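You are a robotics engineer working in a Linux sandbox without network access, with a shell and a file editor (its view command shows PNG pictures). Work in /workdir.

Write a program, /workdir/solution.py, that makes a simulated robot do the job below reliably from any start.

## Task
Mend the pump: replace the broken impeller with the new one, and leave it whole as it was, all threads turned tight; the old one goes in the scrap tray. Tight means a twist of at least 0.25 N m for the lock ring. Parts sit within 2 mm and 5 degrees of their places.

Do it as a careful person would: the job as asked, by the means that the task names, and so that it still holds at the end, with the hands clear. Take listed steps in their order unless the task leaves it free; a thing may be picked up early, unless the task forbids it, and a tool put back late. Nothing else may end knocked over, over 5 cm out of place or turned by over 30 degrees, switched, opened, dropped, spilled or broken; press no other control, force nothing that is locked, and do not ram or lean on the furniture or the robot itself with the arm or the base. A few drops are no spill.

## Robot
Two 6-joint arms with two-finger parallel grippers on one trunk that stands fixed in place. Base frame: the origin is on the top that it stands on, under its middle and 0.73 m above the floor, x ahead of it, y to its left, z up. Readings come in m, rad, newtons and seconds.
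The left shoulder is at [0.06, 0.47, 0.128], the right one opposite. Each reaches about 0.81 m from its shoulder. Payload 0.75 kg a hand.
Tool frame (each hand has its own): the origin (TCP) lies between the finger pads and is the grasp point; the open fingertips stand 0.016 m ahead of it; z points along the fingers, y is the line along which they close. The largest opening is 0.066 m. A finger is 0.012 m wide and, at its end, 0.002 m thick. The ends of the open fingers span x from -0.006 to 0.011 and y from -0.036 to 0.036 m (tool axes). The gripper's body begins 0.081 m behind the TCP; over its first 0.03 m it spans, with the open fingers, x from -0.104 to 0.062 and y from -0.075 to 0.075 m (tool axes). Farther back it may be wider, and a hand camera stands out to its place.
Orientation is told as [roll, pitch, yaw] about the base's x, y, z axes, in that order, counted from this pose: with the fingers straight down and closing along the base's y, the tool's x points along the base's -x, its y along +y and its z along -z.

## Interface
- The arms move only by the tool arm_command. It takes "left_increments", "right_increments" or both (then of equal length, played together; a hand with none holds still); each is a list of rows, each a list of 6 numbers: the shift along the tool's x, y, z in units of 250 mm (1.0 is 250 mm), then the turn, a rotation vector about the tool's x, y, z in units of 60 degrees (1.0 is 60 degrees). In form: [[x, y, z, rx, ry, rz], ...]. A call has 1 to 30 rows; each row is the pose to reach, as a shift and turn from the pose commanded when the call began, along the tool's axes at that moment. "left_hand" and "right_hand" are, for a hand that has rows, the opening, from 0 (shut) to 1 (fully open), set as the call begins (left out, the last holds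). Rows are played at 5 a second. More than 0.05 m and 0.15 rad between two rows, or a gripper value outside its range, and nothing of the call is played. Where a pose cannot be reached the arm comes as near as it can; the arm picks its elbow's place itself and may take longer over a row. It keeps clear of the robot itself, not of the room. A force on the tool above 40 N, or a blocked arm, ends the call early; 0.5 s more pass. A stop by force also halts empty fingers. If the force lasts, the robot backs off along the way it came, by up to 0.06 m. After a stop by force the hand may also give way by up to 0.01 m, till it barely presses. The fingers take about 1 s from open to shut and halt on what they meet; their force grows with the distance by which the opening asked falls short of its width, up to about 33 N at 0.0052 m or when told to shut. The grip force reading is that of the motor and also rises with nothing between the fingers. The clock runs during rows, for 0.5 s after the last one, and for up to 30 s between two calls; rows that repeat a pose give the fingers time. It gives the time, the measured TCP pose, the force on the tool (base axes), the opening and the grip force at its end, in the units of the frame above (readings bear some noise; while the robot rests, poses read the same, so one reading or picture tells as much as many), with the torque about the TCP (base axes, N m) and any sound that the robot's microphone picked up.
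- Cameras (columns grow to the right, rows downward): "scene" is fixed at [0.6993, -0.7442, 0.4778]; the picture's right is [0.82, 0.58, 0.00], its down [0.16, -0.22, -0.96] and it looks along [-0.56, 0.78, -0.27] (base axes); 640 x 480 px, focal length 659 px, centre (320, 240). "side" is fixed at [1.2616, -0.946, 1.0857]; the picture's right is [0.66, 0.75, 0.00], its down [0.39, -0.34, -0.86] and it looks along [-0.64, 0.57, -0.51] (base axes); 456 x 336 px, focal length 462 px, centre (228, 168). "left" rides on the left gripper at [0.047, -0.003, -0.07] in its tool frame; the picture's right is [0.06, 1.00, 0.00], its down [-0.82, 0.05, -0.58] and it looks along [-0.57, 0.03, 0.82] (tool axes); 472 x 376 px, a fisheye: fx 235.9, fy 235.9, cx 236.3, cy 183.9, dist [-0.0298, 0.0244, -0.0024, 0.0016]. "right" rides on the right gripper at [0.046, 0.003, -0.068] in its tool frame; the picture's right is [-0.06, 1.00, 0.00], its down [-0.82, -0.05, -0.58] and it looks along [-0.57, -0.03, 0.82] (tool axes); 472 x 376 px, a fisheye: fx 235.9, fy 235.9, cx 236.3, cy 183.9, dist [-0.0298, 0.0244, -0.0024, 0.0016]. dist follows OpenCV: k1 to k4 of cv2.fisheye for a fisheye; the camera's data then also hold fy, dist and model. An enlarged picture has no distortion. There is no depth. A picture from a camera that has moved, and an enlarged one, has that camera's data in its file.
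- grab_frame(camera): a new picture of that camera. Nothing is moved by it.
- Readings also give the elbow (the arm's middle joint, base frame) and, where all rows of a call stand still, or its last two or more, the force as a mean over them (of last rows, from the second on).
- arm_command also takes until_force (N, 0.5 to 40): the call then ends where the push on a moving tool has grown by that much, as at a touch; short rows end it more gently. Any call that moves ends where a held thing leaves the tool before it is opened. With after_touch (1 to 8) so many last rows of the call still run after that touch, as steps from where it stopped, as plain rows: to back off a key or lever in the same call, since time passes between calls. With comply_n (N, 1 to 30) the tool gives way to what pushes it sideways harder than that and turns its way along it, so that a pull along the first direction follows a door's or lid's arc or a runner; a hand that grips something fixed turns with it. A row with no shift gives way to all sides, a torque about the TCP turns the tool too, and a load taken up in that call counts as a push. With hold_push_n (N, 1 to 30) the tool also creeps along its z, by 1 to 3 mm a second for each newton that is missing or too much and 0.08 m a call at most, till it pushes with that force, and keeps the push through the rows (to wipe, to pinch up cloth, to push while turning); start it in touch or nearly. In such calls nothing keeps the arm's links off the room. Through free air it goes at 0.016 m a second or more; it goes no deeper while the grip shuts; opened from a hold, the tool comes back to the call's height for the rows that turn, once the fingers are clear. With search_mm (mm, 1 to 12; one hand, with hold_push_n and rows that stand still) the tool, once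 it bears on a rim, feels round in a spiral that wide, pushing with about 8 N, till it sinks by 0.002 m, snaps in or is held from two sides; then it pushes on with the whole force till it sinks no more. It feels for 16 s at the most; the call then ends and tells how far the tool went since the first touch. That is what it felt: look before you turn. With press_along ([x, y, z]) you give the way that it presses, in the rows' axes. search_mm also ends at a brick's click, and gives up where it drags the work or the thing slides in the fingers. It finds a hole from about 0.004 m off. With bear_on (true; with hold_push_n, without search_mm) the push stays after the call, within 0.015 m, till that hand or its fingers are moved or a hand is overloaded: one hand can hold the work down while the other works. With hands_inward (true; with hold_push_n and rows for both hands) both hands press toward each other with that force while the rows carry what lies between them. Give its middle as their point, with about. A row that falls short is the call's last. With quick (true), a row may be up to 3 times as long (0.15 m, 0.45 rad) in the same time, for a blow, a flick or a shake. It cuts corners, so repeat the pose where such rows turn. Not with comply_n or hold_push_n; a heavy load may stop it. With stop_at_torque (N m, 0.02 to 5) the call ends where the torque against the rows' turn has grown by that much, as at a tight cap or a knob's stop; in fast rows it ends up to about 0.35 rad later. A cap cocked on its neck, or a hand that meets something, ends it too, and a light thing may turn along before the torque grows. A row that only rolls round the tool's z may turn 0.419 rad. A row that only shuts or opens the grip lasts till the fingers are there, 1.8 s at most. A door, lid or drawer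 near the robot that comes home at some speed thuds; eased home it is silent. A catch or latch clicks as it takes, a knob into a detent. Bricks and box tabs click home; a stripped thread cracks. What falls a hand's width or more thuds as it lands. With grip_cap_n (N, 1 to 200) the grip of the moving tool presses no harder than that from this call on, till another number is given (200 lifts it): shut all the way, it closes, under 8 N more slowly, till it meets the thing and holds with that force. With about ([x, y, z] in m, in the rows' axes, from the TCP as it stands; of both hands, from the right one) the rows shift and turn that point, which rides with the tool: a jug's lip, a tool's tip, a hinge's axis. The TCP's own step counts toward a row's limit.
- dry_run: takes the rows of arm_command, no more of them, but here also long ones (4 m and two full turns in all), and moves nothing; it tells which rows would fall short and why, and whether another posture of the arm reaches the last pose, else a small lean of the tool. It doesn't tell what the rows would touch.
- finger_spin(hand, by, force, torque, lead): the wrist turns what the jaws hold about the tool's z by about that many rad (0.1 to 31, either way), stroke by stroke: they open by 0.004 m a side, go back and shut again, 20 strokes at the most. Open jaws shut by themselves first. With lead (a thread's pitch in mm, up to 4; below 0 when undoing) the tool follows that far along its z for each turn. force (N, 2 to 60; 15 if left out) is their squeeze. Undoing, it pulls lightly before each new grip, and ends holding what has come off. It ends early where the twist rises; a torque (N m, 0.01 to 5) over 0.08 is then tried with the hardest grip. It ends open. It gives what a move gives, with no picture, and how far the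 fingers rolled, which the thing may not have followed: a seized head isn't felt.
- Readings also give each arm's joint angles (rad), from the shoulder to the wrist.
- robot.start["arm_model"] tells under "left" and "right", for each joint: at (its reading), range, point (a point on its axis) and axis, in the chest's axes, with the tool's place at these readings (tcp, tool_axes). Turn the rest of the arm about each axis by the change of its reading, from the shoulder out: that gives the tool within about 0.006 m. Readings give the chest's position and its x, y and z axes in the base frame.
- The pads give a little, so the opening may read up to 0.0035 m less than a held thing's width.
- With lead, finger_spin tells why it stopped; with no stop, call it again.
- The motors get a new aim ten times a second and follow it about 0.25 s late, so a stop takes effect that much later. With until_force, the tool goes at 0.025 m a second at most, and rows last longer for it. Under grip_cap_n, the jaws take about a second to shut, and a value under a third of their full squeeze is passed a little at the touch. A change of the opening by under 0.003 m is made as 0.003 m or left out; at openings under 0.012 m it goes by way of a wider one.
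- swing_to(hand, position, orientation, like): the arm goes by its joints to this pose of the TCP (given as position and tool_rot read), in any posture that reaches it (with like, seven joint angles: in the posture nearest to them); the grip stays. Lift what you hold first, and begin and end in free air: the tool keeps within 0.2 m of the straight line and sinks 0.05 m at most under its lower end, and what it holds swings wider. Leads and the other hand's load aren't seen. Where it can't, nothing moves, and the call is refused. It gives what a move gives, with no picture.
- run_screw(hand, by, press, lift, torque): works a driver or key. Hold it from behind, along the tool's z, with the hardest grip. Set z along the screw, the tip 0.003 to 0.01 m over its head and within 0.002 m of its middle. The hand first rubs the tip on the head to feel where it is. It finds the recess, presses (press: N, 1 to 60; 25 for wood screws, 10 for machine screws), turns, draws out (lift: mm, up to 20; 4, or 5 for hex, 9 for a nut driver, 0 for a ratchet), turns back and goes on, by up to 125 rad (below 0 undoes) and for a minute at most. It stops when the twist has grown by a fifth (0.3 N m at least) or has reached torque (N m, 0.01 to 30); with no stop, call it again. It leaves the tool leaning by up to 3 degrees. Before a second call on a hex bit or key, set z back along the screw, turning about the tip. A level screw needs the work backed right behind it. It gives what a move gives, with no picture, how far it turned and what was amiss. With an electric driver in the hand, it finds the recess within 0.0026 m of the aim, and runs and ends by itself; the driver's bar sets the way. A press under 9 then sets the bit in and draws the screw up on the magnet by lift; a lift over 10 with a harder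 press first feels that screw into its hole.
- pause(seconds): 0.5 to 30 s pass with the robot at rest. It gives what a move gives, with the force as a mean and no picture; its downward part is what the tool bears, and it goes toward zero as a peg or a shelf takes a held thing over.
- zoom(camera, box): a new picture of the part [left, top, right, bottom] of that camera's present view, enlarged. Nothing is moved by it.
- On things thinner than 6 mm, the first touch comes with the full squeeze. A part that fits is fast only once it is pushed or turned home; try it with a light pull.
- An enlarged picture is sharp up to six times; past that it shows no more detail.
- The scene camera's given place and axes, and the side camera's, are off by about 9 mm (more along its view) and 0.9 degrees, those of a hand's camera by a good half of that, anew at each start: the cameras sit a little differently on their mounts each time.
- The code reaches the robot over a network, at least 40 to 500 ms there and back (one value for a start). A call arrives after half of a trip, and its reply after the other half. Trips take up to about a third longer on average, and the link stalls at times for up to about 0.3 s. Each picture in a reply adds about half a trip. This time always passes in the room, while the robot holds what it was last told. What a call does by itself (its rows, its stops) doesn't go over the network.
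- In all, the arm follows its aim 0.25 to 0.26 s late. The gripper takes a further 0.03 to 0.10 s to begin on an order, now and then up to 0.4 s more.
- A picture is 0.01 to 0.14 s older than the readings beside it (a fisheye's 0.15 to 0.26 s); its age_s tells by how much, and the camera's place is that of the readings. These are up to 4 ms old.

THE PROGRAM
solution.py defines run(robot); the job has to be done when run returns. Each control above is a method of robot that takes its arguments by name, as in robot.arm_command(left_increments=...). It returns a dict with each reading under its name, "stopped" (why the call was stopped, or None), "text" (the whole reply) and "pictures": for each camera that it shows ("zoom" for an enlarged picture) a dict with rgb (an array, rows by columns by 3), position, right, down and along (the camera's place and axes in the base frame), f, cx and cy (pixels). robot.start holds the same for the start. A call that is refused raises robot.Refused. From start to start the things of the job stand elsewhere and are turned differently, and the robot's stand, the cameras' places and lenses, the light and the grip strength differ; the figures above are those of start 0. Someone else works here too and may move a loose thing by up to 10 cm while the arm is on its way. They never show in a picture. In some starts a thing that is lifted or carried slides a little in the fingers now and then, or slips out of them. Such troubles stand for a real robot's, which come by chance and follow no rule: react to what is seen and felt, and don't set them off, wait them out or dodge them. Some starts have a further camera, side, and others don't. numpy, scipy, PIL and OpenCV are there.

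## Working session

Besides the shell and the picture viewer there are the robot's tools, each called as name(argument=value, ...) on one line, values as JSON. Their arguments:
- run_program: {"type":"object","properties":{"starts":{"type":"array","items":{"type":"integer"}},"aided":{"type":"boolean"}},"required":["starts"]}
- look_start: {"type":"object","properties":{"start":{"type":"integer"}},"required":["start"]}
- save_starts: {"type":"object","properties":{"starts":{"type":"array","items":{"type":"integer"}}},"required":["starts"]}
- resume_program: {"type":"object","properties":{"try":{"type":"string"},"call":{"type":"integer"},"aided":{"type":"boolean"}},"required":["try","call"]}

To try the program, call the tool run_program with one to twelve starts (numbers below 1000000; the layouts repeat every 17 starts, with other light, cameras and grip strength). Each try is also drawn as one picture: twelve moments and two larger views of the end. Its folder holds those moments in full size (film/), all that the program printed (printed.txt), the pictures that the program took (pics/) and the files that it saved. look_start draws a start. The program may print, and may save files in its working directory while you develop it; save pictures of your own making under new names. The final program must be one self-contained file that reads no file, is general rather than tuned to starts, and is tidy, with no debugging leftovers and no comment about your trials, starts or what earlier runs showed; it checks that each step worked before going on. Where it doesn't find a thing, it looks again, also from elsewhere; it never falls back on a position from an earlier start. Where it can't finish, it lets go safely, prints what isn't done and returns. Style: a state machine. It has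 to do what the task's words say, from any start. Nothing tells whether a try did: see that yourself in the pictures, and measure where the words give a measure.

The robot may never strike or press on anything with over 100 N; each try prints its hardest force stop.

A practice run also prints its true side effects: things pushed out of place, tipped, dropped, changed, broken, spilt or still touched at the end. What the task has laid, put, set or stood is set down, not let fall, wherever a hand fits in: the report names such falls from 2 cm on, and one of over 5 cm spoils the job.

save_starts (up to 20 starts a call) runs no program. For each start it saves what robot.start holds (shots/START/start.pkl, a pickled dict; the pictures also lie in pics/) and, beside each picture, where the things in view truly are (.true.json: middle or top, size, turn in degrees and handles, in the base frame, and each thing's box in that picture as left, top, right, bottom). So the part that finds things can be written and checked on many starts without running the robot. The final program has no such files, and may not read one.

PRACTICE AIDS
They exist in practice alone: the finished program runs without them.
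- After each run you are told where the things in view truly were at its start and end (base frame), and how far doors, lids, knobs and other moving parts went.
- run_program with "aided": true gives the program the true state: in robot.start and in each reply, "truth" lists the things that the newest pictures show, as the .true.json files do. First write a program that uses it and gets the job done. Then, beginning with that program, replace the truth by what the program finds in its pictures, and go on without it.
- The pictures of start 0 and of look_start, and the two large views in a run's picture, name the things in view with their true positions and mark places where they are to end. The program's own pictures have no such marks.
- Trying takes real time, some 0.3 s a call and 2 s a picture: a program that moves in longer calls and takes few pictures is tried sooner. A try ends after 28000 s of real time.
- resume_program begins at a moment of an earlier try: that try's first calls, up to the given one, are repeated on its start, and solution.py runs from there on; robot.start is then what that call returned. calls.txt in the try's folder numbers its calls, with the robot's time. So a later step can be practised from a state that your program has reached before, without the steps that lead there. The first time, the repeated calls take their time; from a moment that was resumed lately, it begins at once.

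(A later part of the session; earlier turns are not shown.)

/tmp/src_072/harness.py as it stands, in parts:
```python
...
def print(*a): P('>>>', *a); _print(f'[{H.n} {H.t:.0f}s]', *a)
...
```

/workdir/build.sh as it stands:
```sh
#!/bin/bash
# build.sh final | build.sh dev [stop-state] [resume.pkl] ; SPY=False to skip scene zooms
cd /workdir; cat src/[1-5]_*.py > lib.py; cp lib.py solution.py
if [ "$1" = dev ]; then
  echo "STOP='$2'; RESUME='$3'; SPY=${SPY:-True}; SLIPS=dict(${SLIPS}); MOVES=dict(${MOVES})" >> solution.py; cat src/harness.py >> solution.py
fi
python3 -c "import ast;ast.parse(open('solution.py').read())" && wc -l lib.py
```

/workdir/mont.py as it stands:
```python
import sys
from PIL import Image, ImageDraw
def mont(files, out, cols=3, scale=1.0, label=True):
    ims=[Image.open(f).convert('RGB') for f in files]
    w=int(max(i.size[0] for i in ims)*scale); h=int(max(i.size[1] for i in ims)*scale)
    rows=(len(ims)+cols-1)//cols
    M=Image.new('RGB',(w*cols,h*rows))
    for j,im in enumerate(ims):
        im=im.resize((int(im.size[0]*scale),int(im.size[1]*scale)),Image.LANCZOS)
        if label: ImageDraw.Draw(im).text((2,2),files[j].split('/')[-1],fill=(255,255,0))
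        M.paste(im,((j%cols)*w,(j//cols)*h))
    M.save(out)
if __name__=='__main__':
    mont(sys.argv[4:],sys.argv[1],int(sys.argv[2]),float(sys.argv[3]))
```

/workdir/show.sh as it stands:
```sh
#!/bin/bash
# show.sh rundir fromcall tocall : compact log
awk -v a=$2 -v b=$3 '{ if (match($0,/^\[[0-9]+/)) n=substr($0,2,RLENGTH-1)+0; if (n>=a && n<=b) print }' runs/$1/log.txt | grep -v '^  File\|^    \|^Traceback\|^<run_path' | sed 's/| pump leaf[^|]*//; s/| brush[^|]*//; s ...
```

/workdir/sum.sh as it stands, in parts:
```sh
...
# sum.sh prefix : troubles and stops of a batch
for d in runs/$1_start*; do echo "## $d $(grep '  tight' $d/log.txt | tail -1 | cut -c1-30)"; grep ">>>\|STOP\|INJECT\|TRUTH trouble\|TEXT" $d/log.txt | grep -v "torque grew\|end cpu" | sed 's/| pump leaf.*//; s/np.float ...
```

```bash
cd /workdir && awk '/===== fit_new/{p=1} p' runs/073_start502/log.txt | sed 's/np.float64//g; s/  */ /g' | cut -c1-200; python3 - <<'E'
import glob,re
rests=[]
for f in sorted(glob.glob('runs/0[4-7]*/log.txt')):
    L=[l for l in open(f)]
    seq=[]
    for l in L:
        if 'lowered new impeller' in l: seq.append('L'+l.split('rest ')[1].split()[0])
        elif 'stirred' in l and seq and cur=='fit_new': seq.append('S'+l.split('-> ')[1].split()[0])
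        if '===== ' in l: cur=l.split('===== ')[1].split()[0]
    if seq: rests.append((f.split('/')[1],' '.join(seq)))
for r in rests:
    if len(r[1].split())>1: print(*r)
print(len(rests), sorted(float(r[1][1:]) for r in rests if len(r[1].split())==1))
E
```

```text
[184 337s] ===== fit_new cpu 37
[187 346s] see_pump pump 0.66 leaning [181.7 50.3 -1. ] t1.1 y0
[189 350s] see_pump pump 0.73 leaning [182.4 50.1 -0.8] t1.1 y0
[191 356s] see_pump pump 0.69 leaning [182.8 49.4 -0.2] t1.3 y0
[193 364s] see_pump pump 0.74 leaning [181.7 50. -0.4] t1.3 y0
[195 369s] see_pump pump 0.71 leaning [183.2 50.5 -0.5] t1.0 y-0
[197 373s] see_pump pump 0.68 leaning [180.9 51.1 1.5] t1.8 y1
[199 376s] see_pump pump 0.64 leaning [182.5 50.8 -0.4] t1.5 y-0
[199 376s] calibrated right [-0. -0. -0. -1.3 0.1 0.6] err 0.75 [188.9 47.2 0. ] t0.0 y-0 mount [-7.4 -6.1 4.6]
[201 381s] patches (66, 105, 156) [(206, -166, 0)]
[203 384s] patches (66, 105, 156) [(204, -166, 0)]
[204 384s] identify new impeller 0.91 d [-0.4 -2. 6.5 -0.1 -0.1 0. ] [ 203.1 -166.6 6.9] t0.2 y0
[204 384s] identify new impeller 0.28 d [-0.2 1. -5. -0. 0.1 2.2] [ 164. -159.1 5.2] t72.3 y2
[204 384s] identify new impeller 0.24 d [ 0.6 4.3 -4.5 0.1 0.1 -1.9] [ 180.4 -131.1 6.3] t72.3 y-30
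[204 384s] identify new impeller 0.23 d [-0. -1.2 -1.3 -0. 0. 1.6] [ 217. -130. 9.7] t72.2 y33
[204 384s] plan new impeller ('right', (53.5), '[ 203.9 -163.5 72.9] t179.8 y75', '[179.3 51.6 90. ] t180.0 y75')
[207 390s] see new impeller 0.99 d [-0.7 0.1 3.6 0. 0. 0. ] [ 202.4 -166.5 10.5] t0.1 y0
[209 393s] see new impeller 0.87 d [-0.1 -0.2 -1.5 0.3 0.1 0. ] [ 202.3 -166.6 8.9] t0.2 y0
[211 396s] settled [ 0. -0.2 -0.4]
[213 399s] see new impeller 0.90 d [ 0.1 0.2 -0.2 0.2 0. 0. ] [ 202.4 -166.3 8.7] t0.3 y0
[217 405s] settled [-0.3 0.1 0.5]
[219 407s] closed new impeller w 10.6 hold [-0.6 0. 0.2]
[221 410s] see_load new impeller 0.81 d [-0. -0.3 -0.4 0.5 -0.5 0. ] [ 202.2 -164.7 31.4] t0.8 y-0
[221 410s] leg [ 202.1 -163.1 97.1] t179.7 y75 -> [ 202.1 -163.1 157.1] t179.7 y75
[222 413s] leg [ 202.2 -163.2 156.2] t179.8 y75 -> [178.9 51.1 157.1] t179.5 y75
[223 418s] leg [176.7 51.5 155.6] t179.2 y75 -> [178.9 51.1 136.7] t179.5 y75
[225 420s] see_load new impeller 0.81 d [ 0.1 -0.1 -0.3 0. -0.1 0. ] [179.4 47.8 65.5] t0.6 y-0
[225 420s] see_pump pump 0.72 d [ 0. -0.2 0.4 0.1 -0.2 0. ] [178.8 48.7 0.4] t0.3 y-0
[227 423s] see_load new impeller 0.80 d [ 0.2 -0. -0.3 0.1 -0.2 0. ] [178.3 46.5 53. ] t0.6 y0
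[227 423s] see_pump pump 0.62 d [-0.3 -0.2 0.4 0.3 -0.3 0. ] [178.6 48.8 0.4] t0.4 y-0
[229 428s] settled [-0.2 -0.4 -1. ]
[238 447s] lowered new impeller rest 0.9 xy [0.8 0.5] f [0.6, 0.4, 10.7]
[239 454s] stirred 2.0 0.9 -> 1.1 xy [1. 0.6] f [2.0, 8.8, 0.1]
[245 469s] see_pump pump 0.63 d [ 0.5 0.6 0.2 -0.2 -0. 0.1] [178.8 48.6 0.2] t0.2 y0
[245 469s] see_inside new impeller 0.63 d [ 0.1 0.2 -0.1 -0.2 0.1 -0. ] [178.8 48.8 24.1] t0.4 y0
[245 469s] colour 46 1.0
[245 469s] see_inside new impeller 0.94 d [-0.1 0.1 0.1 -0.6 0.5 0. ] [178.4 48.5 24.3] t1.0 y0
[245 469s] colour 45 1.0
[245 469s] inspected new impeller (array([0. , 0.3, 0.1]), (0.8))
[245 469s] ===== fit_plate cpu 54
[245 469s] >>> end cpu 54
044_start201 L0.4 L3.3 S3.2 S3.0 S3.1 L2.5 S2.6
044_start202 L0.9 S0.8
044_start205 L25.0 S21.4 L-0.2
044_start27 L0.2 L1.3 S1.4 L1.9 S2.4 L2.3 S2.4 L0.7 S1.1
044_start30 L-0.4 L2.5 S2.3 L3.1 S3.0 S2.8 S2.8 L2.0 S2.2 L7.8 S7.7 S7.8 S7.7 L6.8 S6.9 S6.8 S6.6 L6.9 S7.1 S7.1 S7.0
046_start213 L0.7 S1.0
046_start27 L28.7 S22.5 L1.4
047_start30 L2.2 S2.3
050_start303 L0.9 S1.0
051_start308 L-0.1 L-0.9
051_start309 L-1.4 L-0.9
051_start312 L20.6 S17.6 L2.2
051_start313 L8.2 L8.2 L8.2 L-0.4 L8.6 L0.7 L0.3
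056_start405 L0.9 S0.9
059_start413 L0.6 S0.8
059_start420 L4.6 S4.7 S4.5 S4.4 L3.8 S3.4 S3.4 S3.3 L2.5 S2.5
059_start433 L0.6 S0.6
064_start423 L1.2 S1.4
066_start426 L1.2 S1.7
068_start434 L6.7 S5.7 S4.4 L-0.2
073_start502 L0.9 S1.1
65 [-1.5, -1.2, -1.0, -1.0, -0.8, -0.7, -0.7, -0.6, -0.6, -0.6, -0.6, -0.5, -0.5, -0.5, -0.4, -0.4, -0.4, -0.4, -0.3, -0.3, -0.3, -0.3, -0.3, -0.2, -0.2, -0.2, -0.2, 0.0, 0.0, 0.0, 0.1, 0.1, 0.2, 0.2, 0.2, 0.3, 0.3, 0.3, 0.3, 0.4, 0.4, 0.5, 0.5, 0.6]
```

```bash
cd /workdir && cat > solution.py <<'E'
import numpy as np
from PIL import Image
def run(robot):
    print({k: robot.start[k] for k in robot.start if k.startswith('right_')})
    for cam, box in (('right', [116, 60, 356, 300]), ('scene', [330, 250, 450, 340])):
        r = robot.zoom(camera=cam, box=box)
        Image.fromarray(r['pictures']['zoom']['rgb']).save(f'z_{cam}.png')
        print([t for t in r.get('truth') or [] if 'impeller' in t['name'] or 'body' in t['name']])
E
```

```text
(no output)
```

resume_program(try="072_start502", call=226, aided=true)

```text
start 502: the program ran to its end; ended at 424 s after 2 calls; force stops 0; side effects: dp impeller is still touched; picture: runs/074_start502/film.png
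truly, at the start (base frame, m): new impeller middle [0.21, -0.165, 0.041], turned -73.0 degrees; pump cover middle [0.185, 0.05, 0.105], turned 90.0 degrees; lock ring middle [0.185, 0.05, 0.082], turned 90.0 degrees; inlet strainer middle [0.185, 0.05, 0.133], turned 90.0 degrees; scrap tray top [0.089, 0.238, 0.004], turned 85.0 degrees; scrap tray middle [0.089, 0.238, 0.018], turned 85.0 degrees; pump body middle [0.185, 0.05, 0.038], turned 90.0 degrees
truly, at the end (base frame, m): new impeller middle [0.185, 0.051, 0.056], turned -72.0 degrees; wear plate middle [0.074, 0.093, 0.01], turned 90.0 degrees; sealing ring middle [0.074, 0.093, 0.011], turned 90.0 degrees; pump cover middle [0.234, 0.189, 0.021], turned 90.0 degrees; lock ring middle [0.234, 0.187, 0.015], turned -95.0 degrees; inlet strainer middle [0.234, 0.189, 0.049], turned 90.0 degrees; broken impeller middle [0.09, 0.243, 0.036], turned 90.0 degrees; scrap tray top [0.089, 0.238, 0.004], turned 85.0 degrees; pump body middle [0.185, 0.05, 0.038], turned 90.0 degrees; scrap tray middle [0.089, 0.238, 0.018], turned 85.0 degrees; pump parts board middle [0.074, -0.201, 0.019], turned 91.0 degrees; pump leaflet middle [-0.205, 0.05, 0.133], turned 87.0 degrees
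{'right_position': [0.186, 0.0526, 0.0999], 'right_tool_rot': [0.031, 0.077, 1.32], 'right_force': [-0.7, -2.7, 11.0], 'right_moment': [-0.33, 0.08, 0.0], 'right_width': 0.0106, 'right_grip_force': 32.7, 'right_joint angles': [1.323, 0.78, 0.0, 0.794, 0.031, 1.646, 0.005], 'right_elbow': [0.122, -0.2248, 0.3001]}
[{'name': 'new impeller', 'centre': [0.185, 0.051, 0.056], 'size': [0.036, 0.036, 0.064], 'yaw': -72.0, 'tilt': 1, 'foot_top_z': [0.024, 0.089]}, {'name': 'pump body', 'centre': [0.185, 0.05, 0.038], 'size': [0.15, 0.11, 0.075], 'yaw': 90.0, 'tilt': 0, 'foot_top_z': [0.0, 0.075]}]
[{'name': 'new impeller', 'centre': [0.185, 0.051, 0.056], 'size': [0.036, 0.036, 0.064], 'yaw': -72.0, 'tilt': 1, 'foot_top_z': [0.024, 0.089]}, {'name': 'broken impeller', 'centre': [0.09, 0.243, 0.036], 'size': [0.036, 0.036, 0.064], 'yaw': 90.0, 'tilt': 0, 'foot_top_z': [0.004, 0.068]}, {'name': 'pump body', 'centre': [0.185, 0.05, 0.038], 'size': [0.15, 0.11, 0.075], 'yaw': 90.0, 'tilt': 0, 'foot_top_z': [0.0, 0.075]}]
```

```bash
cd /workdir && ./build.sh final && cmp solution.py /tmp/solution_072.py
```

```text
1724 lib.py
```

run_program(starts=[510,511,512,513,514,515,518,1003,2021,31337,77777,123456])

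```text
start 510: the program ran to its end; ended at 742 s after 391 calls; force stops 0; side effects: none; picture: runs/075_start510/film.png
truly, at the start (base frame, m): new impeller middle [0.167, -0.095, 0.041], turned 113.0 degrees; pump cover middle [0.185, 0.05, 0.105], turned 90.0 degrees; slip ring middle [0.185, 0.05, 0.09], turned 90.0 degrees; lock ring middle [0.185, 0.05, 0.082], turned 90.0 degrees; inlet strainer middle [0.185, 0.05, 0.133], turned 90.0 degrees; scrap tray top [0.151, 0.262, 0.004], turned 66.0 degrees; pump body middle [0.185, 0.05, 0.038], turned 90.0 degrees; scrap tray middle [0.151, 0.262, 0.018], turned 66.0 degrees; pump parts board middle [0.13, -0.212, 0.019], turned 95.0 degrees
truly, at the end (base frame, m): new impeller middle [0.186, 0.05, 0.056], turned 112.0 degrees; pump cover middle [0.186, 0.049, 0.105], turned 88.0 degrees; slip ring middle [0.186, 0.049, 0.09], turned 88.0 degrees; lock ring middle [0.185, 0.05, 0.082], turned 67.0 degrees; inlet strainer middle [0.186, 0.049, 0.133], turned 88.0 degrees; broken impeller middle [0.154, 0.267, 0.036], turned 91.0 degrees; scrap tray top [0.151, 0.262, 0.004], turned 66.0 degrees; scrap tray middle [0.151, 0.262, 0.018], turned 66.0 degrees; pump parts board middle [0.13, -0.212, 0.019], turned 95.0 degrees; pump body middle [0.185, 0.05, 0.038], turned 90.0 degrees
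The pump is mended.

start 511: the program ran to its end; ended at 933 s after 399 calls; force stops 0; side effects: none; picture: runs/075_start511/film.png
truly, at the start (base frame, m): new impeller middle [0.213, -0.203, 0.041], turned -171.0 degrees; pump cover middle [0.185, 0.0, 0.105], turned 90.0 degrees; slip ring middle [0.185, 0.0, 0.09], turned 90.0 degrees; lock ring middle [0.185, 0.0, 0.082], turned 90.0 degrees; inlet strainer middle [0.185, 0.0, 0.133], turned 90.0 degrees; scrap tray top [0.175, 0.294, 0.004], turned 90.0 degrees; scrap tray middle [0.175, 0.294, 0.018], turned 90.0 degrees; pump body middle [0.185, 0.0, 0.038], turned 90.0 degrees
truly, at the end (base frame, m): new impeller middle [0.186, -0.001, 0.056], turned -172.0 degrees; wear plate middle [0.185, -0.001, 0.08], turned 89.0 degrees; sealing ring middle [0.185, -0.001, 0.081], turned 81.0 degrees; pump cover middle [0.185, -0.001, 0.105], turned 84.0 degrees; slip ring middle [0.185, -0.001, 0.09], turned 78.0 degrees; lock ring middle [0.185, 0.0, 0.082], turned 73.0 degrees; inlet strainer middle [0.185, -0.001, 0.133], turned 84.0 degrees; broken impeller middle [0.175, 0.297, 0.036], turned 90.0 degrees; scrap tray top [0.175, 0.294, 0.004], turned 90.0 degrees; scrap tray middle [0.175, 0.294, 0.018], turned 90.0 degrees; pump parts board middle [0.078, -0.234, 0.019], turned 92.0 degrees
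The pump is mended.

start 512: the program ran to its end; ended at 776 s after 413 calls; force stops 0; side effects: none; picture: runs/075_start512/film.png
truly, at the start (base frame, m): new impeller middle [0.066, -0.156, 0.041], turned 103.0 degrees; pump cover middle [0.185, 0.05, 0.105], turned 90.0 degrees; lock ring middle [0.185, 0.05, 0.082], turned 90.0 degrees; inlet strainer middle [0.185, 0.05, 0.133], turned 90.0 degrees; scrap tray top [0.111, 0.255, 0.004], turned 114.0 degrees; pump body middle [0.185, 0.05, 0.038], turned 90.0 degrees; pump parts board middle [0.08, -0.209, 0.019], turned 86.0 degrees; scrap tray middle [0.111, 0.255, 0.018], turned 114.0 degrees
truly, at the end (base frame, m): new impeller middle [0.185, 0.05, 0.056], turned 102.0 degrees; pump cover middle [0.186, 0.051, 0.105], turned 83.0 degrees; slip ring middle [0.186, 0.051, 0.09], turned 77.0 degrees; lock ring middle [0.185, 0.05, 0.082], turned 21.0 degrees; inlet strainer middle [0.186, 0.051, 0.133], turned 83.0 degrees; broken impeller middle [0.108, 0.265, 0.036], turned 90.0 degrees; scrap tray top [0.111, 0.254, 0.004], turned 114.0 degrees; scrap tray middle [0.111, 0.254, 0.018], turned 114.0 degrees; pump parts board middle [0.08, -0.209, 0.019], turned 86.0 degrees; pump body middle [0.185, 0.05, 0.038], turned 90.0 degrees
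The pump is mended.

start 513: the program ran to its end; ended at 776 s after 408 calls; force stops 0; side effects: none; picture: runs/075_start513/film.png
truly, at the start (base frame, m): new impeller middle [0.111, -0.175, 0.041], turned -3.0 degrees; pump cover middle [0.135, 0.0, 0.105], turned 90.0 degrees; lock ring middle [0.135, 0.0, 0.082], turned 90.0 degrees; inlet strainer middle [0.135, 0.0, 0.133], turned 90.0 degrees; scrap tray top [0.032, 0.176, 0.004], turned 86.0 degrees; pump body middle [0.135, 0.0, 0.038], turned 90.0 degrees; pump parts board middle [0.082, -0.232, 0.019], turned 92.0 degrees; scrap tray middle [0.032, 0.176, 0.018], turned 86.0 degrees
truly, at the end (base frame, m): new impeller middle [0.135, -0.001, 0.056], turned -6.0 degrees; wear plate middle [0.135, -0.001, 0.08], turned 94.0 degrees; sealing ring middle [0.135, -0.002, 0.081], turned 91.0 degrees; pump cover middle [0.134, -0.002, 0.105], turned 85.0 degrees; slip ring middle [0.134, -0.002, 0.09], turned 85.0 degrees; lock ring middle [0.135, -0.001, 0.082], turned 77.0 degrees; inlet strainer middle [0.134, -0.002, 0.133], turned 85.0 degrees; broken impeller middle [0.038, 0.189, 0.036], turned 8.0 degrees; scrap tray top [0.032, 0.176, 0.004], turned 86.0 degrees; pump parts board middle [0.082, -0.232, 0.019], turned 92.0 degrees; scrap tray middle [0.032, 0.176, 0.018], turned 86.0 degrees
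The pump is mended.

start 514: the program ran to its end; ended at 877 s after 410 calls; force stops 0; side effects: none; picture: runs/075_start514/film.png
truly, at the start (base frame, m): new impeller middle [0.141, -0.158, 0.041], turned -161.0 degrees; pump cover middle [0.185, 0.05, 0.105], turned 90.0 degrees; slip ring middle [0.185, 0.05, 0.09], turned 90.0 degrees; lock ring middle [0.185, 0.05, 0.082], turned 90.0 degrees; inlet strainer middle [0.185, 0.05, 0.133], turned 90.0 degrees; scrap tray top [0.184, 0.298, 0.004], turned 108.0 degrees; scrap tray middle [0.184, 0.298, 0.018], turned 108.0 degrees; pump body middle [0.185, 0.05, 0.038], turned 90.0 degrees
truly, at the end (base frame, m): new impeller middle [0.185, 0.049, 0.056], turned -161.0 degrees; wear plate middle [0.185, 0.05, 0.08], turned 89.0 degrees; sealing ring middle [0.185, 0.05, 0.081], turned 104.0 degrees; pump cover middle [0.185, 0.049, 0.105], turned 88.0 degrees; slip ring middle [0.185, 0.05, 0.09], turned 89.0 degrees; lock ring middle [0.185, 0.05, 0.082], turned 70.0 degrees; inlet strainer middle [0.185, 0.049, 0.133], turned 88.0 degrees; broken impeller middle [0.182, 0.298, 0.036], turned 82.0 degrees; scrap tray top [0.184, 0.298, 0.004], turned 108.0 degrees; scrap tray middle [0.184, 0.298, 0.018], turned 108.0 degrees; pump parts board middle [0.097, -0.222, 0.019], turned 81.0 degrees; pump body middle [0.185, 0.05, 0.038], turned 90.0 degrees
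The pump is mended.

start 515: the program ran to its end; ended at 882 s after 400 calls; force stops 0; side effects: none; picture: runs/075_start515/film.png
truly, at the start (base frame, m): new impeller middle [0.288, -0.037, 0.018], turned -45.0 degrees; pump cover middle [0.185, 0.05, 0.105], turned 90.0 degrees; lock ring middle [0.185, 0.05, 0.082], turned 90.0 degrees; inlet strainer middle [0.185, 0.05, 0.133], turned 90.0 degrees; scrap tray top [0.131, 0.281, 0.004], turned 102.0 degrees; pump body middle [0.185, 0.05, 0.038], turned 90.0 degrees; pump parts board middle [0.123, -0.222, 0.019], turned 94.0 degrees; scrap tray middle [0.131, 0.281, 0.018], turned 102.0 degrees
truly, at the end (base frame, m): new impeller middle [0.186, 0.05, 0.056], turned 168.0 degrees; pump cover middle [0.186, 0.052, 0.105], turned 87.0 degrees; slip ring middle [0.186, 0.052, 0.09], turned 84.0 degrees; lock ring middle [0.186, 0.051, 0.082], turned 73.0 degrees; inlet strainer middle [0.186, 0.052, 0.133], turned 87.0 degrees; broken impeller middle [0.13, 0.282, 0.036], turned 90.0 degrees; scrap tray top [0.131, 0.281, 0.004], turned 102.0 degrees; scrap tray middle [0.131, 0.281, 0.018], turned 102.0 degrees; pump parts board middle [0.123, -0.222, 0.019], turned 94.0 degrees; pump body middle [0.186, 0.051, 0.038], turned 91.0 degrees
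The pump is mended.

start 518: the program ran to its end; ended at 920 s after 407 calls; force stops 0; side effects: none; picture: runs/075_start518/film.png
truly, at the start (base frame, m): new impeller middle [0.274, -0.194, 0.018], turned 89.0 degrees; pump cover middle [0.185, 0.05, 0.105], turned 90.0 degrees; slip ring middle [0.185, 0.05, 0.09], turned 90.0 degrees; lock ring middle [0.185, 0.05, 0.082], turned 90.0 degrees; inlet strainer middle [0.185, 0.05, 0.133], turned 90.0 degrees; scrap tray top [0.158, 0.288, 0.004], turned 112.0 degrees; pump body middle [0.185, 0.05, 0.038], turned 90.0 degrees; scrap tray middle [0.158, 0.288, 0.018], turned 112.0 degrees; pump parts board middle [0.071, -0.214, 0.019], turned 84.0 degrees
truly, at the end (base frame, m): new impeller middle [0.184, 0.051, 0.056], turned 174.0 degrees; wear plate middle [0.184, 0.051, 0.08], turned 91.0 degrees; sealing ring middle [0.184, 0.051, 0.081], turned 85.0 degrees; pump cover middle [0.184, 0.05, 0.105], turned 88.0 degrees; slip ring middle [0.185, 0.05, 0.09], turned 88.0 degrees; lock ring middle [0.184, 0.051, 0.082], turned 41.0 degrees; inlet strainer middle [0.184, 0.05, 0.133], turned 88.0 degrees; broken impeller middle [0.156, 0.289, 0.036], turned 91.0 degrees; scrap tray top [0.158, 0.288, 0.004], turned 112.0 degrees; scrap tray middle [0.158, 0.288, 0.018], turned 112.0 degrees; pump parts board middle [0.071, -0.214, 0.019], turned 84.0 degrees; pump body middle [0.184, 0.051, 0.038], turned 91.0 degrees
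The pump is mended.

start 1003: the program ran to its end; ended at 855 s after 401 calls; force stops 0; side effects: none; picture: runs/075_start1003/film.png
truly, at the start (base frame, m): new impeller middle [0.167, -0.095, 0.041], turned 113.0 degrees; pump cover middle [0.185, 0.05, 0.105], turned 90.0 degrees; lock ring middle [0.185, 0.05, 0.082], turned 90.0 degrees; inlet strainer middle [0.185, 0.05, 0.133], turned 90.0 degrees; scrap tray top [0.151, 0.262, 0.004], turned 66.0 degrees; pump body middle [0.185, 0.05, 0.038], turned 90.0 degrees; pump parts board middle [0.13, -0.212, 0.019], turned 95.0 degrees; scrap tray middle [0.151, 0.262, 0.018], turned 66.0 degrees
truly, at the end (base frame, m): new impeller middle [0.184, 0.048, 0.056], turned 113.0 degrees; pump cover middle [0.184, 0.048, 0.105], turned 87.0 degrees; slip ring middle [0.184, 0.048, 0.09], turned 68.0 degrees; lock ring middle [0.184, 0.049, 0.082], turned 62.0 degrees; inlet strainer middle [0.184, 0.048, 0.133], turned 87.0 degrees; broken impeller middle [0.15, 0.264, 0.036], turned 91.0 degrees; scrap tray top [0.151, 0.262, 0.004], turned 66.0 degrees; scrap tray middle [0.151, 0.262, 0.018], turned 66.0 degrees; pump parts board middle [0.13, -0.212, 0.019], turned 95.0 degrees; pump body middle [0.184, 0.049, 0.038], turned 91.0 degrees
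The pump is mended.

start 2021: the program ran to its end; ended at 757 s after 406 calls; force stops 0; side effects: none; picture: runs/075_start2021/film.png
truly, at the start (base frame, m): new impeller middle [0.042, -0.093, 0.041], turned 92.0 degrees; pump cover middle [0.135, 0.05, 0.105], turned 90.0 degrees; slip ring middle [0.135, 0.05, 0.09], turned 90.0 degrees; lock ring middle [0.135, 0.05, 0.082], turned 90.0 degrees; inlet strainer middle [0.135, 0.05, 0.133], turned 90.0 degrees; scrap tray top [0.024, 0.259, 0.004], turned 105.0 degrees; scrap tray middle [0.024, 0.259, 0.018], turned 105.0 degrees; pump body middle [0.135, 0.05, 0.038], turned 90.0 degrees
truly, at the end (base frame, m): new impeller middle [0.136, 0.05, 0.056], turned 92.0 degrees; sealing ring middle [0.135, 0.049, 0.081], turned 89.0 degrees; pump cover middle [0.136, 0.049, 0.105], turned 88.0 degrees; slip ring middle [0.135, 0.05, 0.09], turned 86.0 degrees; lock ring middle [0.135, 0.05, 0.082], turned 78.0 degrees; inlet strainer middle [0.136, 0.049, 0.133], turned 88.0 degrees; broken impeller middle [0.028, 0.262, 0.036], turned 92.0 degrees; scrap tray top [0.024, 0.259, 0.004], turned 105.0 degrees; scrap tray middle [0.024, 0.259, 0.018], turned 105.0 degrees; pump parts board middle [0.014, -0.213, 0.019], turned 92.0 degrees
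The pump is mended.

start 31337: the program ran to its end; ended at 759 s after 413 calls; force stops 1, the hardest at 40 N; side effects: none; picture: runs/075_start31337/film.png
truly, at the start (base frame, m): new impeller middle [0.087, -0.183, 0.041], turned -174.0 degrees; pump cover middle [0.185, 0.05, 0.105], turned 90.0 degrees; lock ring middle [0.185, 0.05, 0.082], turned 90.0 degrees; inlet strainer middle [0.185, 0.05, 0.133], turned 90.0 degrees; scrap tray top [0.074, 0.264, 0.004], turned 96.0 degrees; pump body middle [0.185, 0.05, 0.038], turned 90.0 degrees; pump parts board middle [0.095, -0.218, 0.019], turned 93.0 degrees; scrap tray middle [0.074, 0.264, 0.018], turned 96.0 degrees
truly, at the end (base frame, m): new impeller middle [0.186, 0.049, 0.056], turned -173.0 degrees; wear plate middle [0.185, 0.049, 0.08], turned 90.0 degrees; sealing ring middle [0.185, 0.049, 0.081], turned 89.0 degrees; pump cover middle [0.185, 0.049, 0.105], turned 85.0 degrees; slip ring middle [0.185, 0.049, 0.09], turned 82.0 degrees; lock ring middle [0.185, 0.049, 0.082], turned 74.0 degrees; inlet strainer middle [0.185, 0.049, 0.133], turned 85.0 degrees; broken impeller middle [0.075, 0.27, 0.036], turned 84.0 degrees; scrap tray top [0.074, 0.264, 0.004], turned 96.0 degrees; scrap tray middle [0.074, 0.264, 0.018], turned 96.0 degrees; pump parts board middle [0.095, -0.218, 0.019], turned 93.0 degrees; pump body middle [0.185, 0.049, 0.038], turned 90.0 degrees
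remove_plate: the left arm was stopped: stopped in row 1 (left hand): the force on the tool passed its limit at 40 N (the readings are from after the stop); the commanded pose is now the measured one
The pump is mended.

start 77777: the program ran to its end; ended at 785 s after 386 calls; force stops 0; side effects: none; picture: runs/075_start77777/film.png
truly, at the start (base frame, m): new impeller middle [0.066, -0.156, 0.041], turned 103.0 degrees; pump cover middle [0.185, 0.05, 0.105], turned 90.0 degrees; lock ring middle [0.185, 0.05, 0.082], turned 90.0 degrees; inlet strainer middle [0.185, 0.05, 0.133], turned 90.0 degrees; scrap tray top [0.111, 0.255, 0.004], turned 114.0 degrees; pump body middle [0.185, 0.05, 0.038], turned 90.0 degrees; scrap tray middle [0.111, 0.255, 0.018], turned 114.0 degrees; pump parts board middle [0.08, -0.209, 0.019], turned 86.0 degrees
truly, at the end (base frame, m): new impeller middle [0.185, 0.05, 0.056], turned 103.0 degrees; wear plate middle [0.185, 0.05, 0.08], turned 89.0 degrees; sealing ring middle [0.186, 0.05, 0.081], turned 94.0 degrees; pump cover middle [0.186, 0.05, 0.105], turned 91.0 degrees; slip ring middle [0.185, 0.05, 0.09], turned 91.0 degrees; lock ring middle [0.185, 0.05, 0.082], turned 64.0 degrees; inlet strainer middle [0.186, 0.05, 0.133], turned 91.0 degrees; broken impeller middle [0.11, 0.261, 0.036], turned 91.0 degrees; scrap tray top [0.111, 0.255, 0.004], turned 114.0 degrees; scrap tray middle [0.111, 0.255, 0.018], turned 114.0 degrees; pump parts board middle [0.08, -0.209, 0.019], turned 86.0 degrees; pump body middle [0.185, 0.05, 0.038], turned 90.0 degrees
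The pump is mended.

start 123456: the program ran to its end; ended at 786 s after 395 calls; force stops 0; side effects: none; picture: runs/075_start123456/film.png
truly, at the start (base frame, m): new impeller middle [0.066, -0.156, 0.041], turned 103.0 degrees; pump cover middle [0.185, 0.05, 0.105], turned 90.0 degrees; slip ring middle [0.185, 0.05, 0.09], turned 90.0 degrees; lock ring middle [0.185, 0.05, 0.082], turned 90.0 degrees; inlet strainer middle [0.185, 0.05, 0.133], turned 90.0 degrees; scrap tray top [0.111, 0.255, 0.004], turned 114.0 degrees; pump body middle [0.185, 0.05, 0.038], turned 90.0 degrees; scrap tray middle [0.111, 0.255, 0.018], turned 114.0 degrees; pump parts board middle [0.08, -0.209, 0.019], turned 86.0 degrees
truly, at the end (base frame, m): new impeller middle [0.185, 0.051, 0.056], turned 103.0 degrees; pump cover middle [0.185, 0.05, 0.105], turned 87.0 degrees; slip ring middle [0.185, 0.051, 0.09], turned 86.0 degrees; lock ring middle [0.185, 0.05, 0.082], turned 66.0 degrees; inlet strainer middle [0.185, 0.05, 0.133], turned 87.0 degrees; broken impeller middle [0.109, 0.26, 0.036], turned 91.0 degrees; scrap tray top [0.111, 0.254, 0.004], turned 114.0 degrees; scrap tray middle [0.111, 0.254, 0.018], turned 114.0 degrees; pump parts board middle [0.08, -0.209, 0.019], turned 86.0 degrees; pump body middle [0.185, 0.05, 0.038], turned 90.0 degrees
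The pump is mended.
```

```bash
cd /workdir/runs/075_start31337; awk '$1>=108 && $1<=185 {printf "%s %s %s; ", $1,$2,substr($4,1,3)}' calls.txt; echo; ls pics/*.png | sed 's/.*\///; s/.png//' | awk -F_ '$1>120 && $1<230' | tr '\n' ' '
```

```text
108 188.2 arm; 109 189.6 arm; 110 191.0 arm; 111 192.2 arm; 112 193.1 arm; 113 195.9 arm; 114 197.3 arm; 115 199.8 arm; 116 199.9 zoo; 117 204.5 arm; 118 207.9 arm; 119 208.0 zoo; 120 212.4 arm; 121 215.0 arm; 122 217.0 arm; 123 217.0 zoo; 124 219.8 arm; 125 221.9 arm; 126 224.1 arm; 127 226.1 arm; 128 228.3 arm; 129 230.2 arm; 130 232.2 arm; 131 233.6 arm; 132 234.8 arm; 133 238.4 arm; 134 238.4 zoo; 135 240.5 arm; 136 243.2 arm; 137 243.3 zoo; 138 245.7 arm; 139 245.8 zoo; 140 247.3 arm; 141 249.3 arm; 142 249.4 zoo; 143 250.5 arm; 144 251.6 arm; 145 255.4 arm; 146 256.5 arm; 147 258.5 arm; 148 258.6 zoo; 149 261.1 arm; 150 261.2 zoo; 151 262.8 arm; 152 264.8 arm; 153 264.8 zoo; 154 266.4 arm; 155 267.4 arm; 156 270.5 arm; 157 270.6 zoo; 158 272.4 arm; 159 275.8 arm; 160 278.6 arm; 161 278.7 zoo; 162 280.9 arm; 163 282.9 arm; 164 285.1 arm; 165 286.5 arm; 166 287.6 arm; 167 289.8 arm; 168 290.8 arm; 169 290.9 zoo; 170 292.5 arm; 171 295.3 arm; 172 295.4 zoo; 173 298.4 arm; 174 298.5 zoo; 175 300.8 arm; 176 303.2 arm; 177 303.2 zoo; 178 305.5 arm; 179 306.9 arm; 180 308.3 arm; 181 309.3 arm; 182 312.9 arm; 183 312.9 zoo; 184 315.9 arm; 185 321.1 arm; 
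123_zoom 141_zoom 145_zoom 149_zoom 162_zoom 165_zoom 168_zoom 171_zoom 177_zoom 180_zoom 183_zoom 187_zoom 192_zoom 201_zoom 204_zoom 206_zoom 209_zoom 216_zoom 219_left 222_zoom 229_zoom 
```

```bash
cd /workdir/runs/075_start31337/pics && python3 ../../../mont.py /tmp/m.png 4 0.9 165_zoom.png 168_zoom.png 171_zoom.png 177_zoom.png 180_zoom.png 183_zoom.png 187_zoom.png 192_zoom.png; cd /workdir; grep -l "passed its limit" runs/*/log.txt runs/*/printed.txt | tr '\n' ' '
```

```text
runs/036_start37/log.txt runs/053_start335/log.txt runs/055_start335/log.txt runs/056_start411/log.txt runs/008_start0/printed.txt runs/023_start5/printed.txt runs/023_start8/printed.txt runs/036_start37/printed.txt runs/053_start335/printed.txt runs/055_start335/printed.txt runs/056_start411/printed.txt runs/075_start31337/printed.txt 
```

View /tmp/m.png

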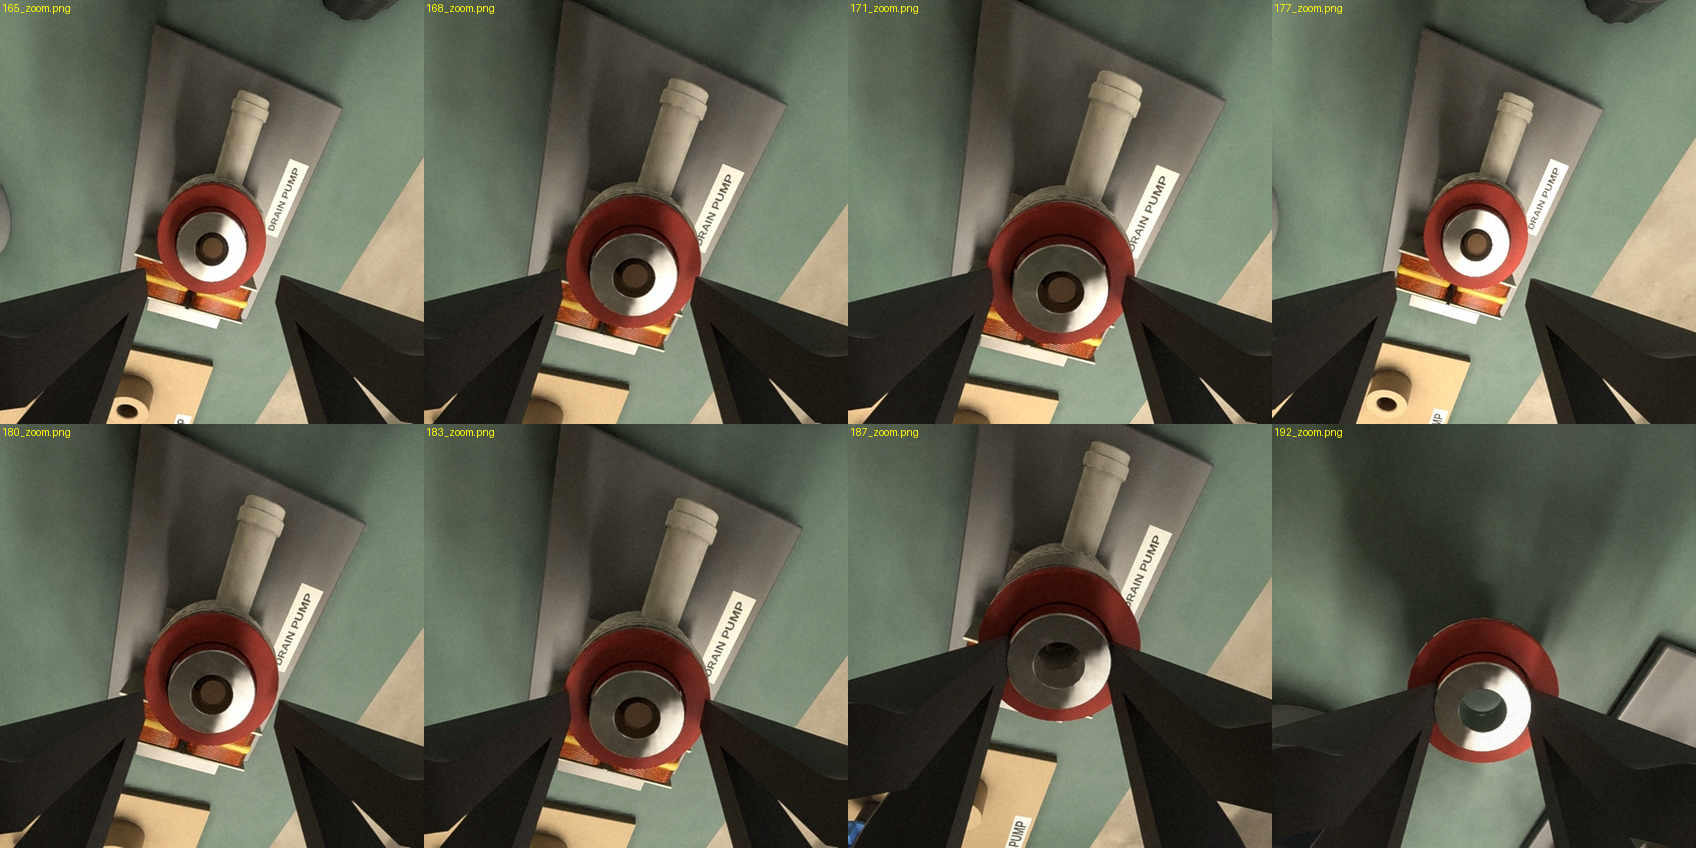

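```bash
cd /workdir && ./show.sh 068_start434 284 330 210 | grep -v "colour\|see_inside" | sed 's/| new impel[^|]*//; s/| pump cove.*//' | head -48; echo; for d in runs/0[4-7]*_start*; do n=${d##*start}; if grep -q "slipped" $d/printed.txt 2>/dev/null; then grep "slipped" $d/printed.txt | grep -v injected | sed "s|^|$d L$((n%17)) |"; fi; done; echo; for d in runs/0[4-7]*_start*; do n=${d##*start}; [ $((n%17)) = 9 ] && echo -n "$d "; done
```

```text
[284 546s] lowered new impeller rest -0.2 xy [ 0.5 -0.7] f [-0.7, -4.8, 3.6]
[288 552s] TRUTH released body [185. 50.] 90.0 | wear plat [ 48 141 10] t0 | sealing r [ 48 140 11] t0 
[291 563s] see_pump pump 0.58 d [ 0.4 0.1 0.3 -0.1 -0.1 -0.4] [178.9 48.3 0.3] t0.1 y-0
[291 563s] inspected new impeller (array([-0.1, 0.1, 0.1]), (0.3))
[291 563s] ===== fit_plate cpu 36
[291 563s] plan wear plate ('left', (56.0), '[228.6 185.7 31.9] t179.6 y-75', '[179.5 45.6 101.6] t179.9 y-75')
[294 569s] see wear plate 0.91 d [-0.1 0.1 0.1 -0.2 0.1 0. ] [227.6 188.4 0.8] t0.5 y-0
[296 572s] see wear plate 0.93 d [-0.5 -0.1 -0.5 -0.1 0.2 -0. ] [227.1 188.2 0.3] t0.7 y-0
[297 574s] settled [ 1.2 -0.5 1.1]
[299 576s] see wear plate 0.88 d [ 0.2 -0.1 -0.3 -0.1 0. 0. ] [227.3 188.1 -0. ] t0.8 y-0
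[300 578s] settled [ 0.3 -0.6 -0.2]
[302 581s] closed wear plate w 30.2 hold [ 0.5 0. -0.6]
[303 584s] STOP stopped in row 10 (left hand): the held thing left the tool; the commanded pose is now the measured one
[303 584s] >>> fit_plate: the wear plate slipped out of the fingers
[303 584s] Traceback (most recent call last):

[304 584s] TRUTH trouble body [185. 50.] 90.0 | wear plat [ 48 142 10] t0 | sealing r [ 48 143 11] t0 
[306 590s] ===== fit_plate cpu 37
[308 592s] see_pump pump 0.52 d [-0.1 -0.2 1.4 0.5 0.1 -0.3] [178.5 48.8 1.4] t0.5 y-1
[310 599s] see_pump pump 0.40 d [ 0.3 -0.3 0.5 0.1 0. 0.2] [178.9 48. 0.5] t0.1 y-0
[310 599s] see_pump fingers 0.56 d [-0.4 0.3 2.1 0.3 0.1 0.2] 
[310 599s] inspected wear plate False
[312 607s] patches (160, 52, 38) [(226, 190, 0)]
[314 610s] patches (160, 52, 38) [(226, 194, 0)]
[315 610s] identify wear plate 0.94 d [-0.4 -0.4 -1.7 0.2 -0.1 0. ] [227.6 190.6 -0.4] t0.2 y0
[315 610s] identify wear plate 0.67 d [ 1.4 -1.3 -1. 0.1 0.1 1.9] [232.5 192. 5. ] t17.1 y2
[315 610s] identify wear plate 0.67 d [-0.1 -1.7 -1.7 0. -0. 0.2] [223. 187.5 4.1] t17.1 y2
[315 610s] identify wear plate 0.66 d [ 1.7 -1.3 -4.7 0. 0. 2.5] [231.5 187.1 2.4] t17.2 y1
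[315 610s] plan wear plate ('left', (54.9), '[228.3 187.7 30.9] t179.8 y-75', '[179.1 45.4 103.4] t179.6 y-75')
[318 616s] see wear plate 0.96 d [-0.1 -0.1 0.4 0.2 0. 0. ] [227.5 190.6 -0. ] t0.3 y0
[320 619s] see wear plate 0.94 d [-0.2 -0.5 -0.1 0.3 0.1 0. ] [227.3 190.3 -0.1] t0.7 y0
[322 622s] settled [-0.4 -0.5 0.2]
[324 624s] see wear plate 0.84 d [0.1 0.3 0.4 0.4 0.1 0. ] [227.3 190.7 0.3] t1.0 y0
[326 628s] settled [ 0.1 0.2 -0.1]
[328 630s] closed wear plate w 30.2 hold [ 0.1 0. -0. ]
[330 633s] see_load wear plate 0.75 d [-0.6 -0. -0.6 -0.1 0.8 0. ] [226. 192.8 19.1] t2.6 y-0

runs/044_start205 L1 [111 220s] open_top: the lock ring slipped out of the fingers
runs/044_start30 L13 [404 922s] letting go: the new impeller slipped out of the fingers
runs/046_start27 L10 [379 662s] fit_plate: the wear plate slipped out of the fingers
runs/046_start30 L13 [136 290s] open_top: the lock ring slipped out of the fingers
runs/051_start309 L3 [307 597s] fit_plate: the wear plate slipped out of the fingers
runs/051_start313 L7 [232 470s] fit_new: the new impeller slipped out of the fingers
runs/052_start315 L9 remove_plate: the wear plate slipped out of the fingers
runs/053_start326 L3 [133 275s] open_top: the lock ring slipped out of the fingers
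runs/059_start416 L8 [225 412s] fit_new: the new impeller slipped out of the fingers
runs/060_start416 L8 [225 410s] fit_new: the new impeller slipped out of the fingers
runs/061_start435 L10 [301 597s] fit_plate: the wear plate slipped out of the fingers
runs/068_start434 L9 [303 584s] fit_plate: the wear plate slipped out of the fingers
runs/072_start502 L9 fit_plate: the wear plate slipped out of the fingers

runs/046_start213 runs/052_start315 runs/056_start400 runs/059_start417 runs/061_start434 runs/068_start434 runs/072_start502 runs/073_start502 runs/074_start502 
```

```bash
cd /workdir && SPY=False ./build.sh dev
```

```text
1724 lib.py
```

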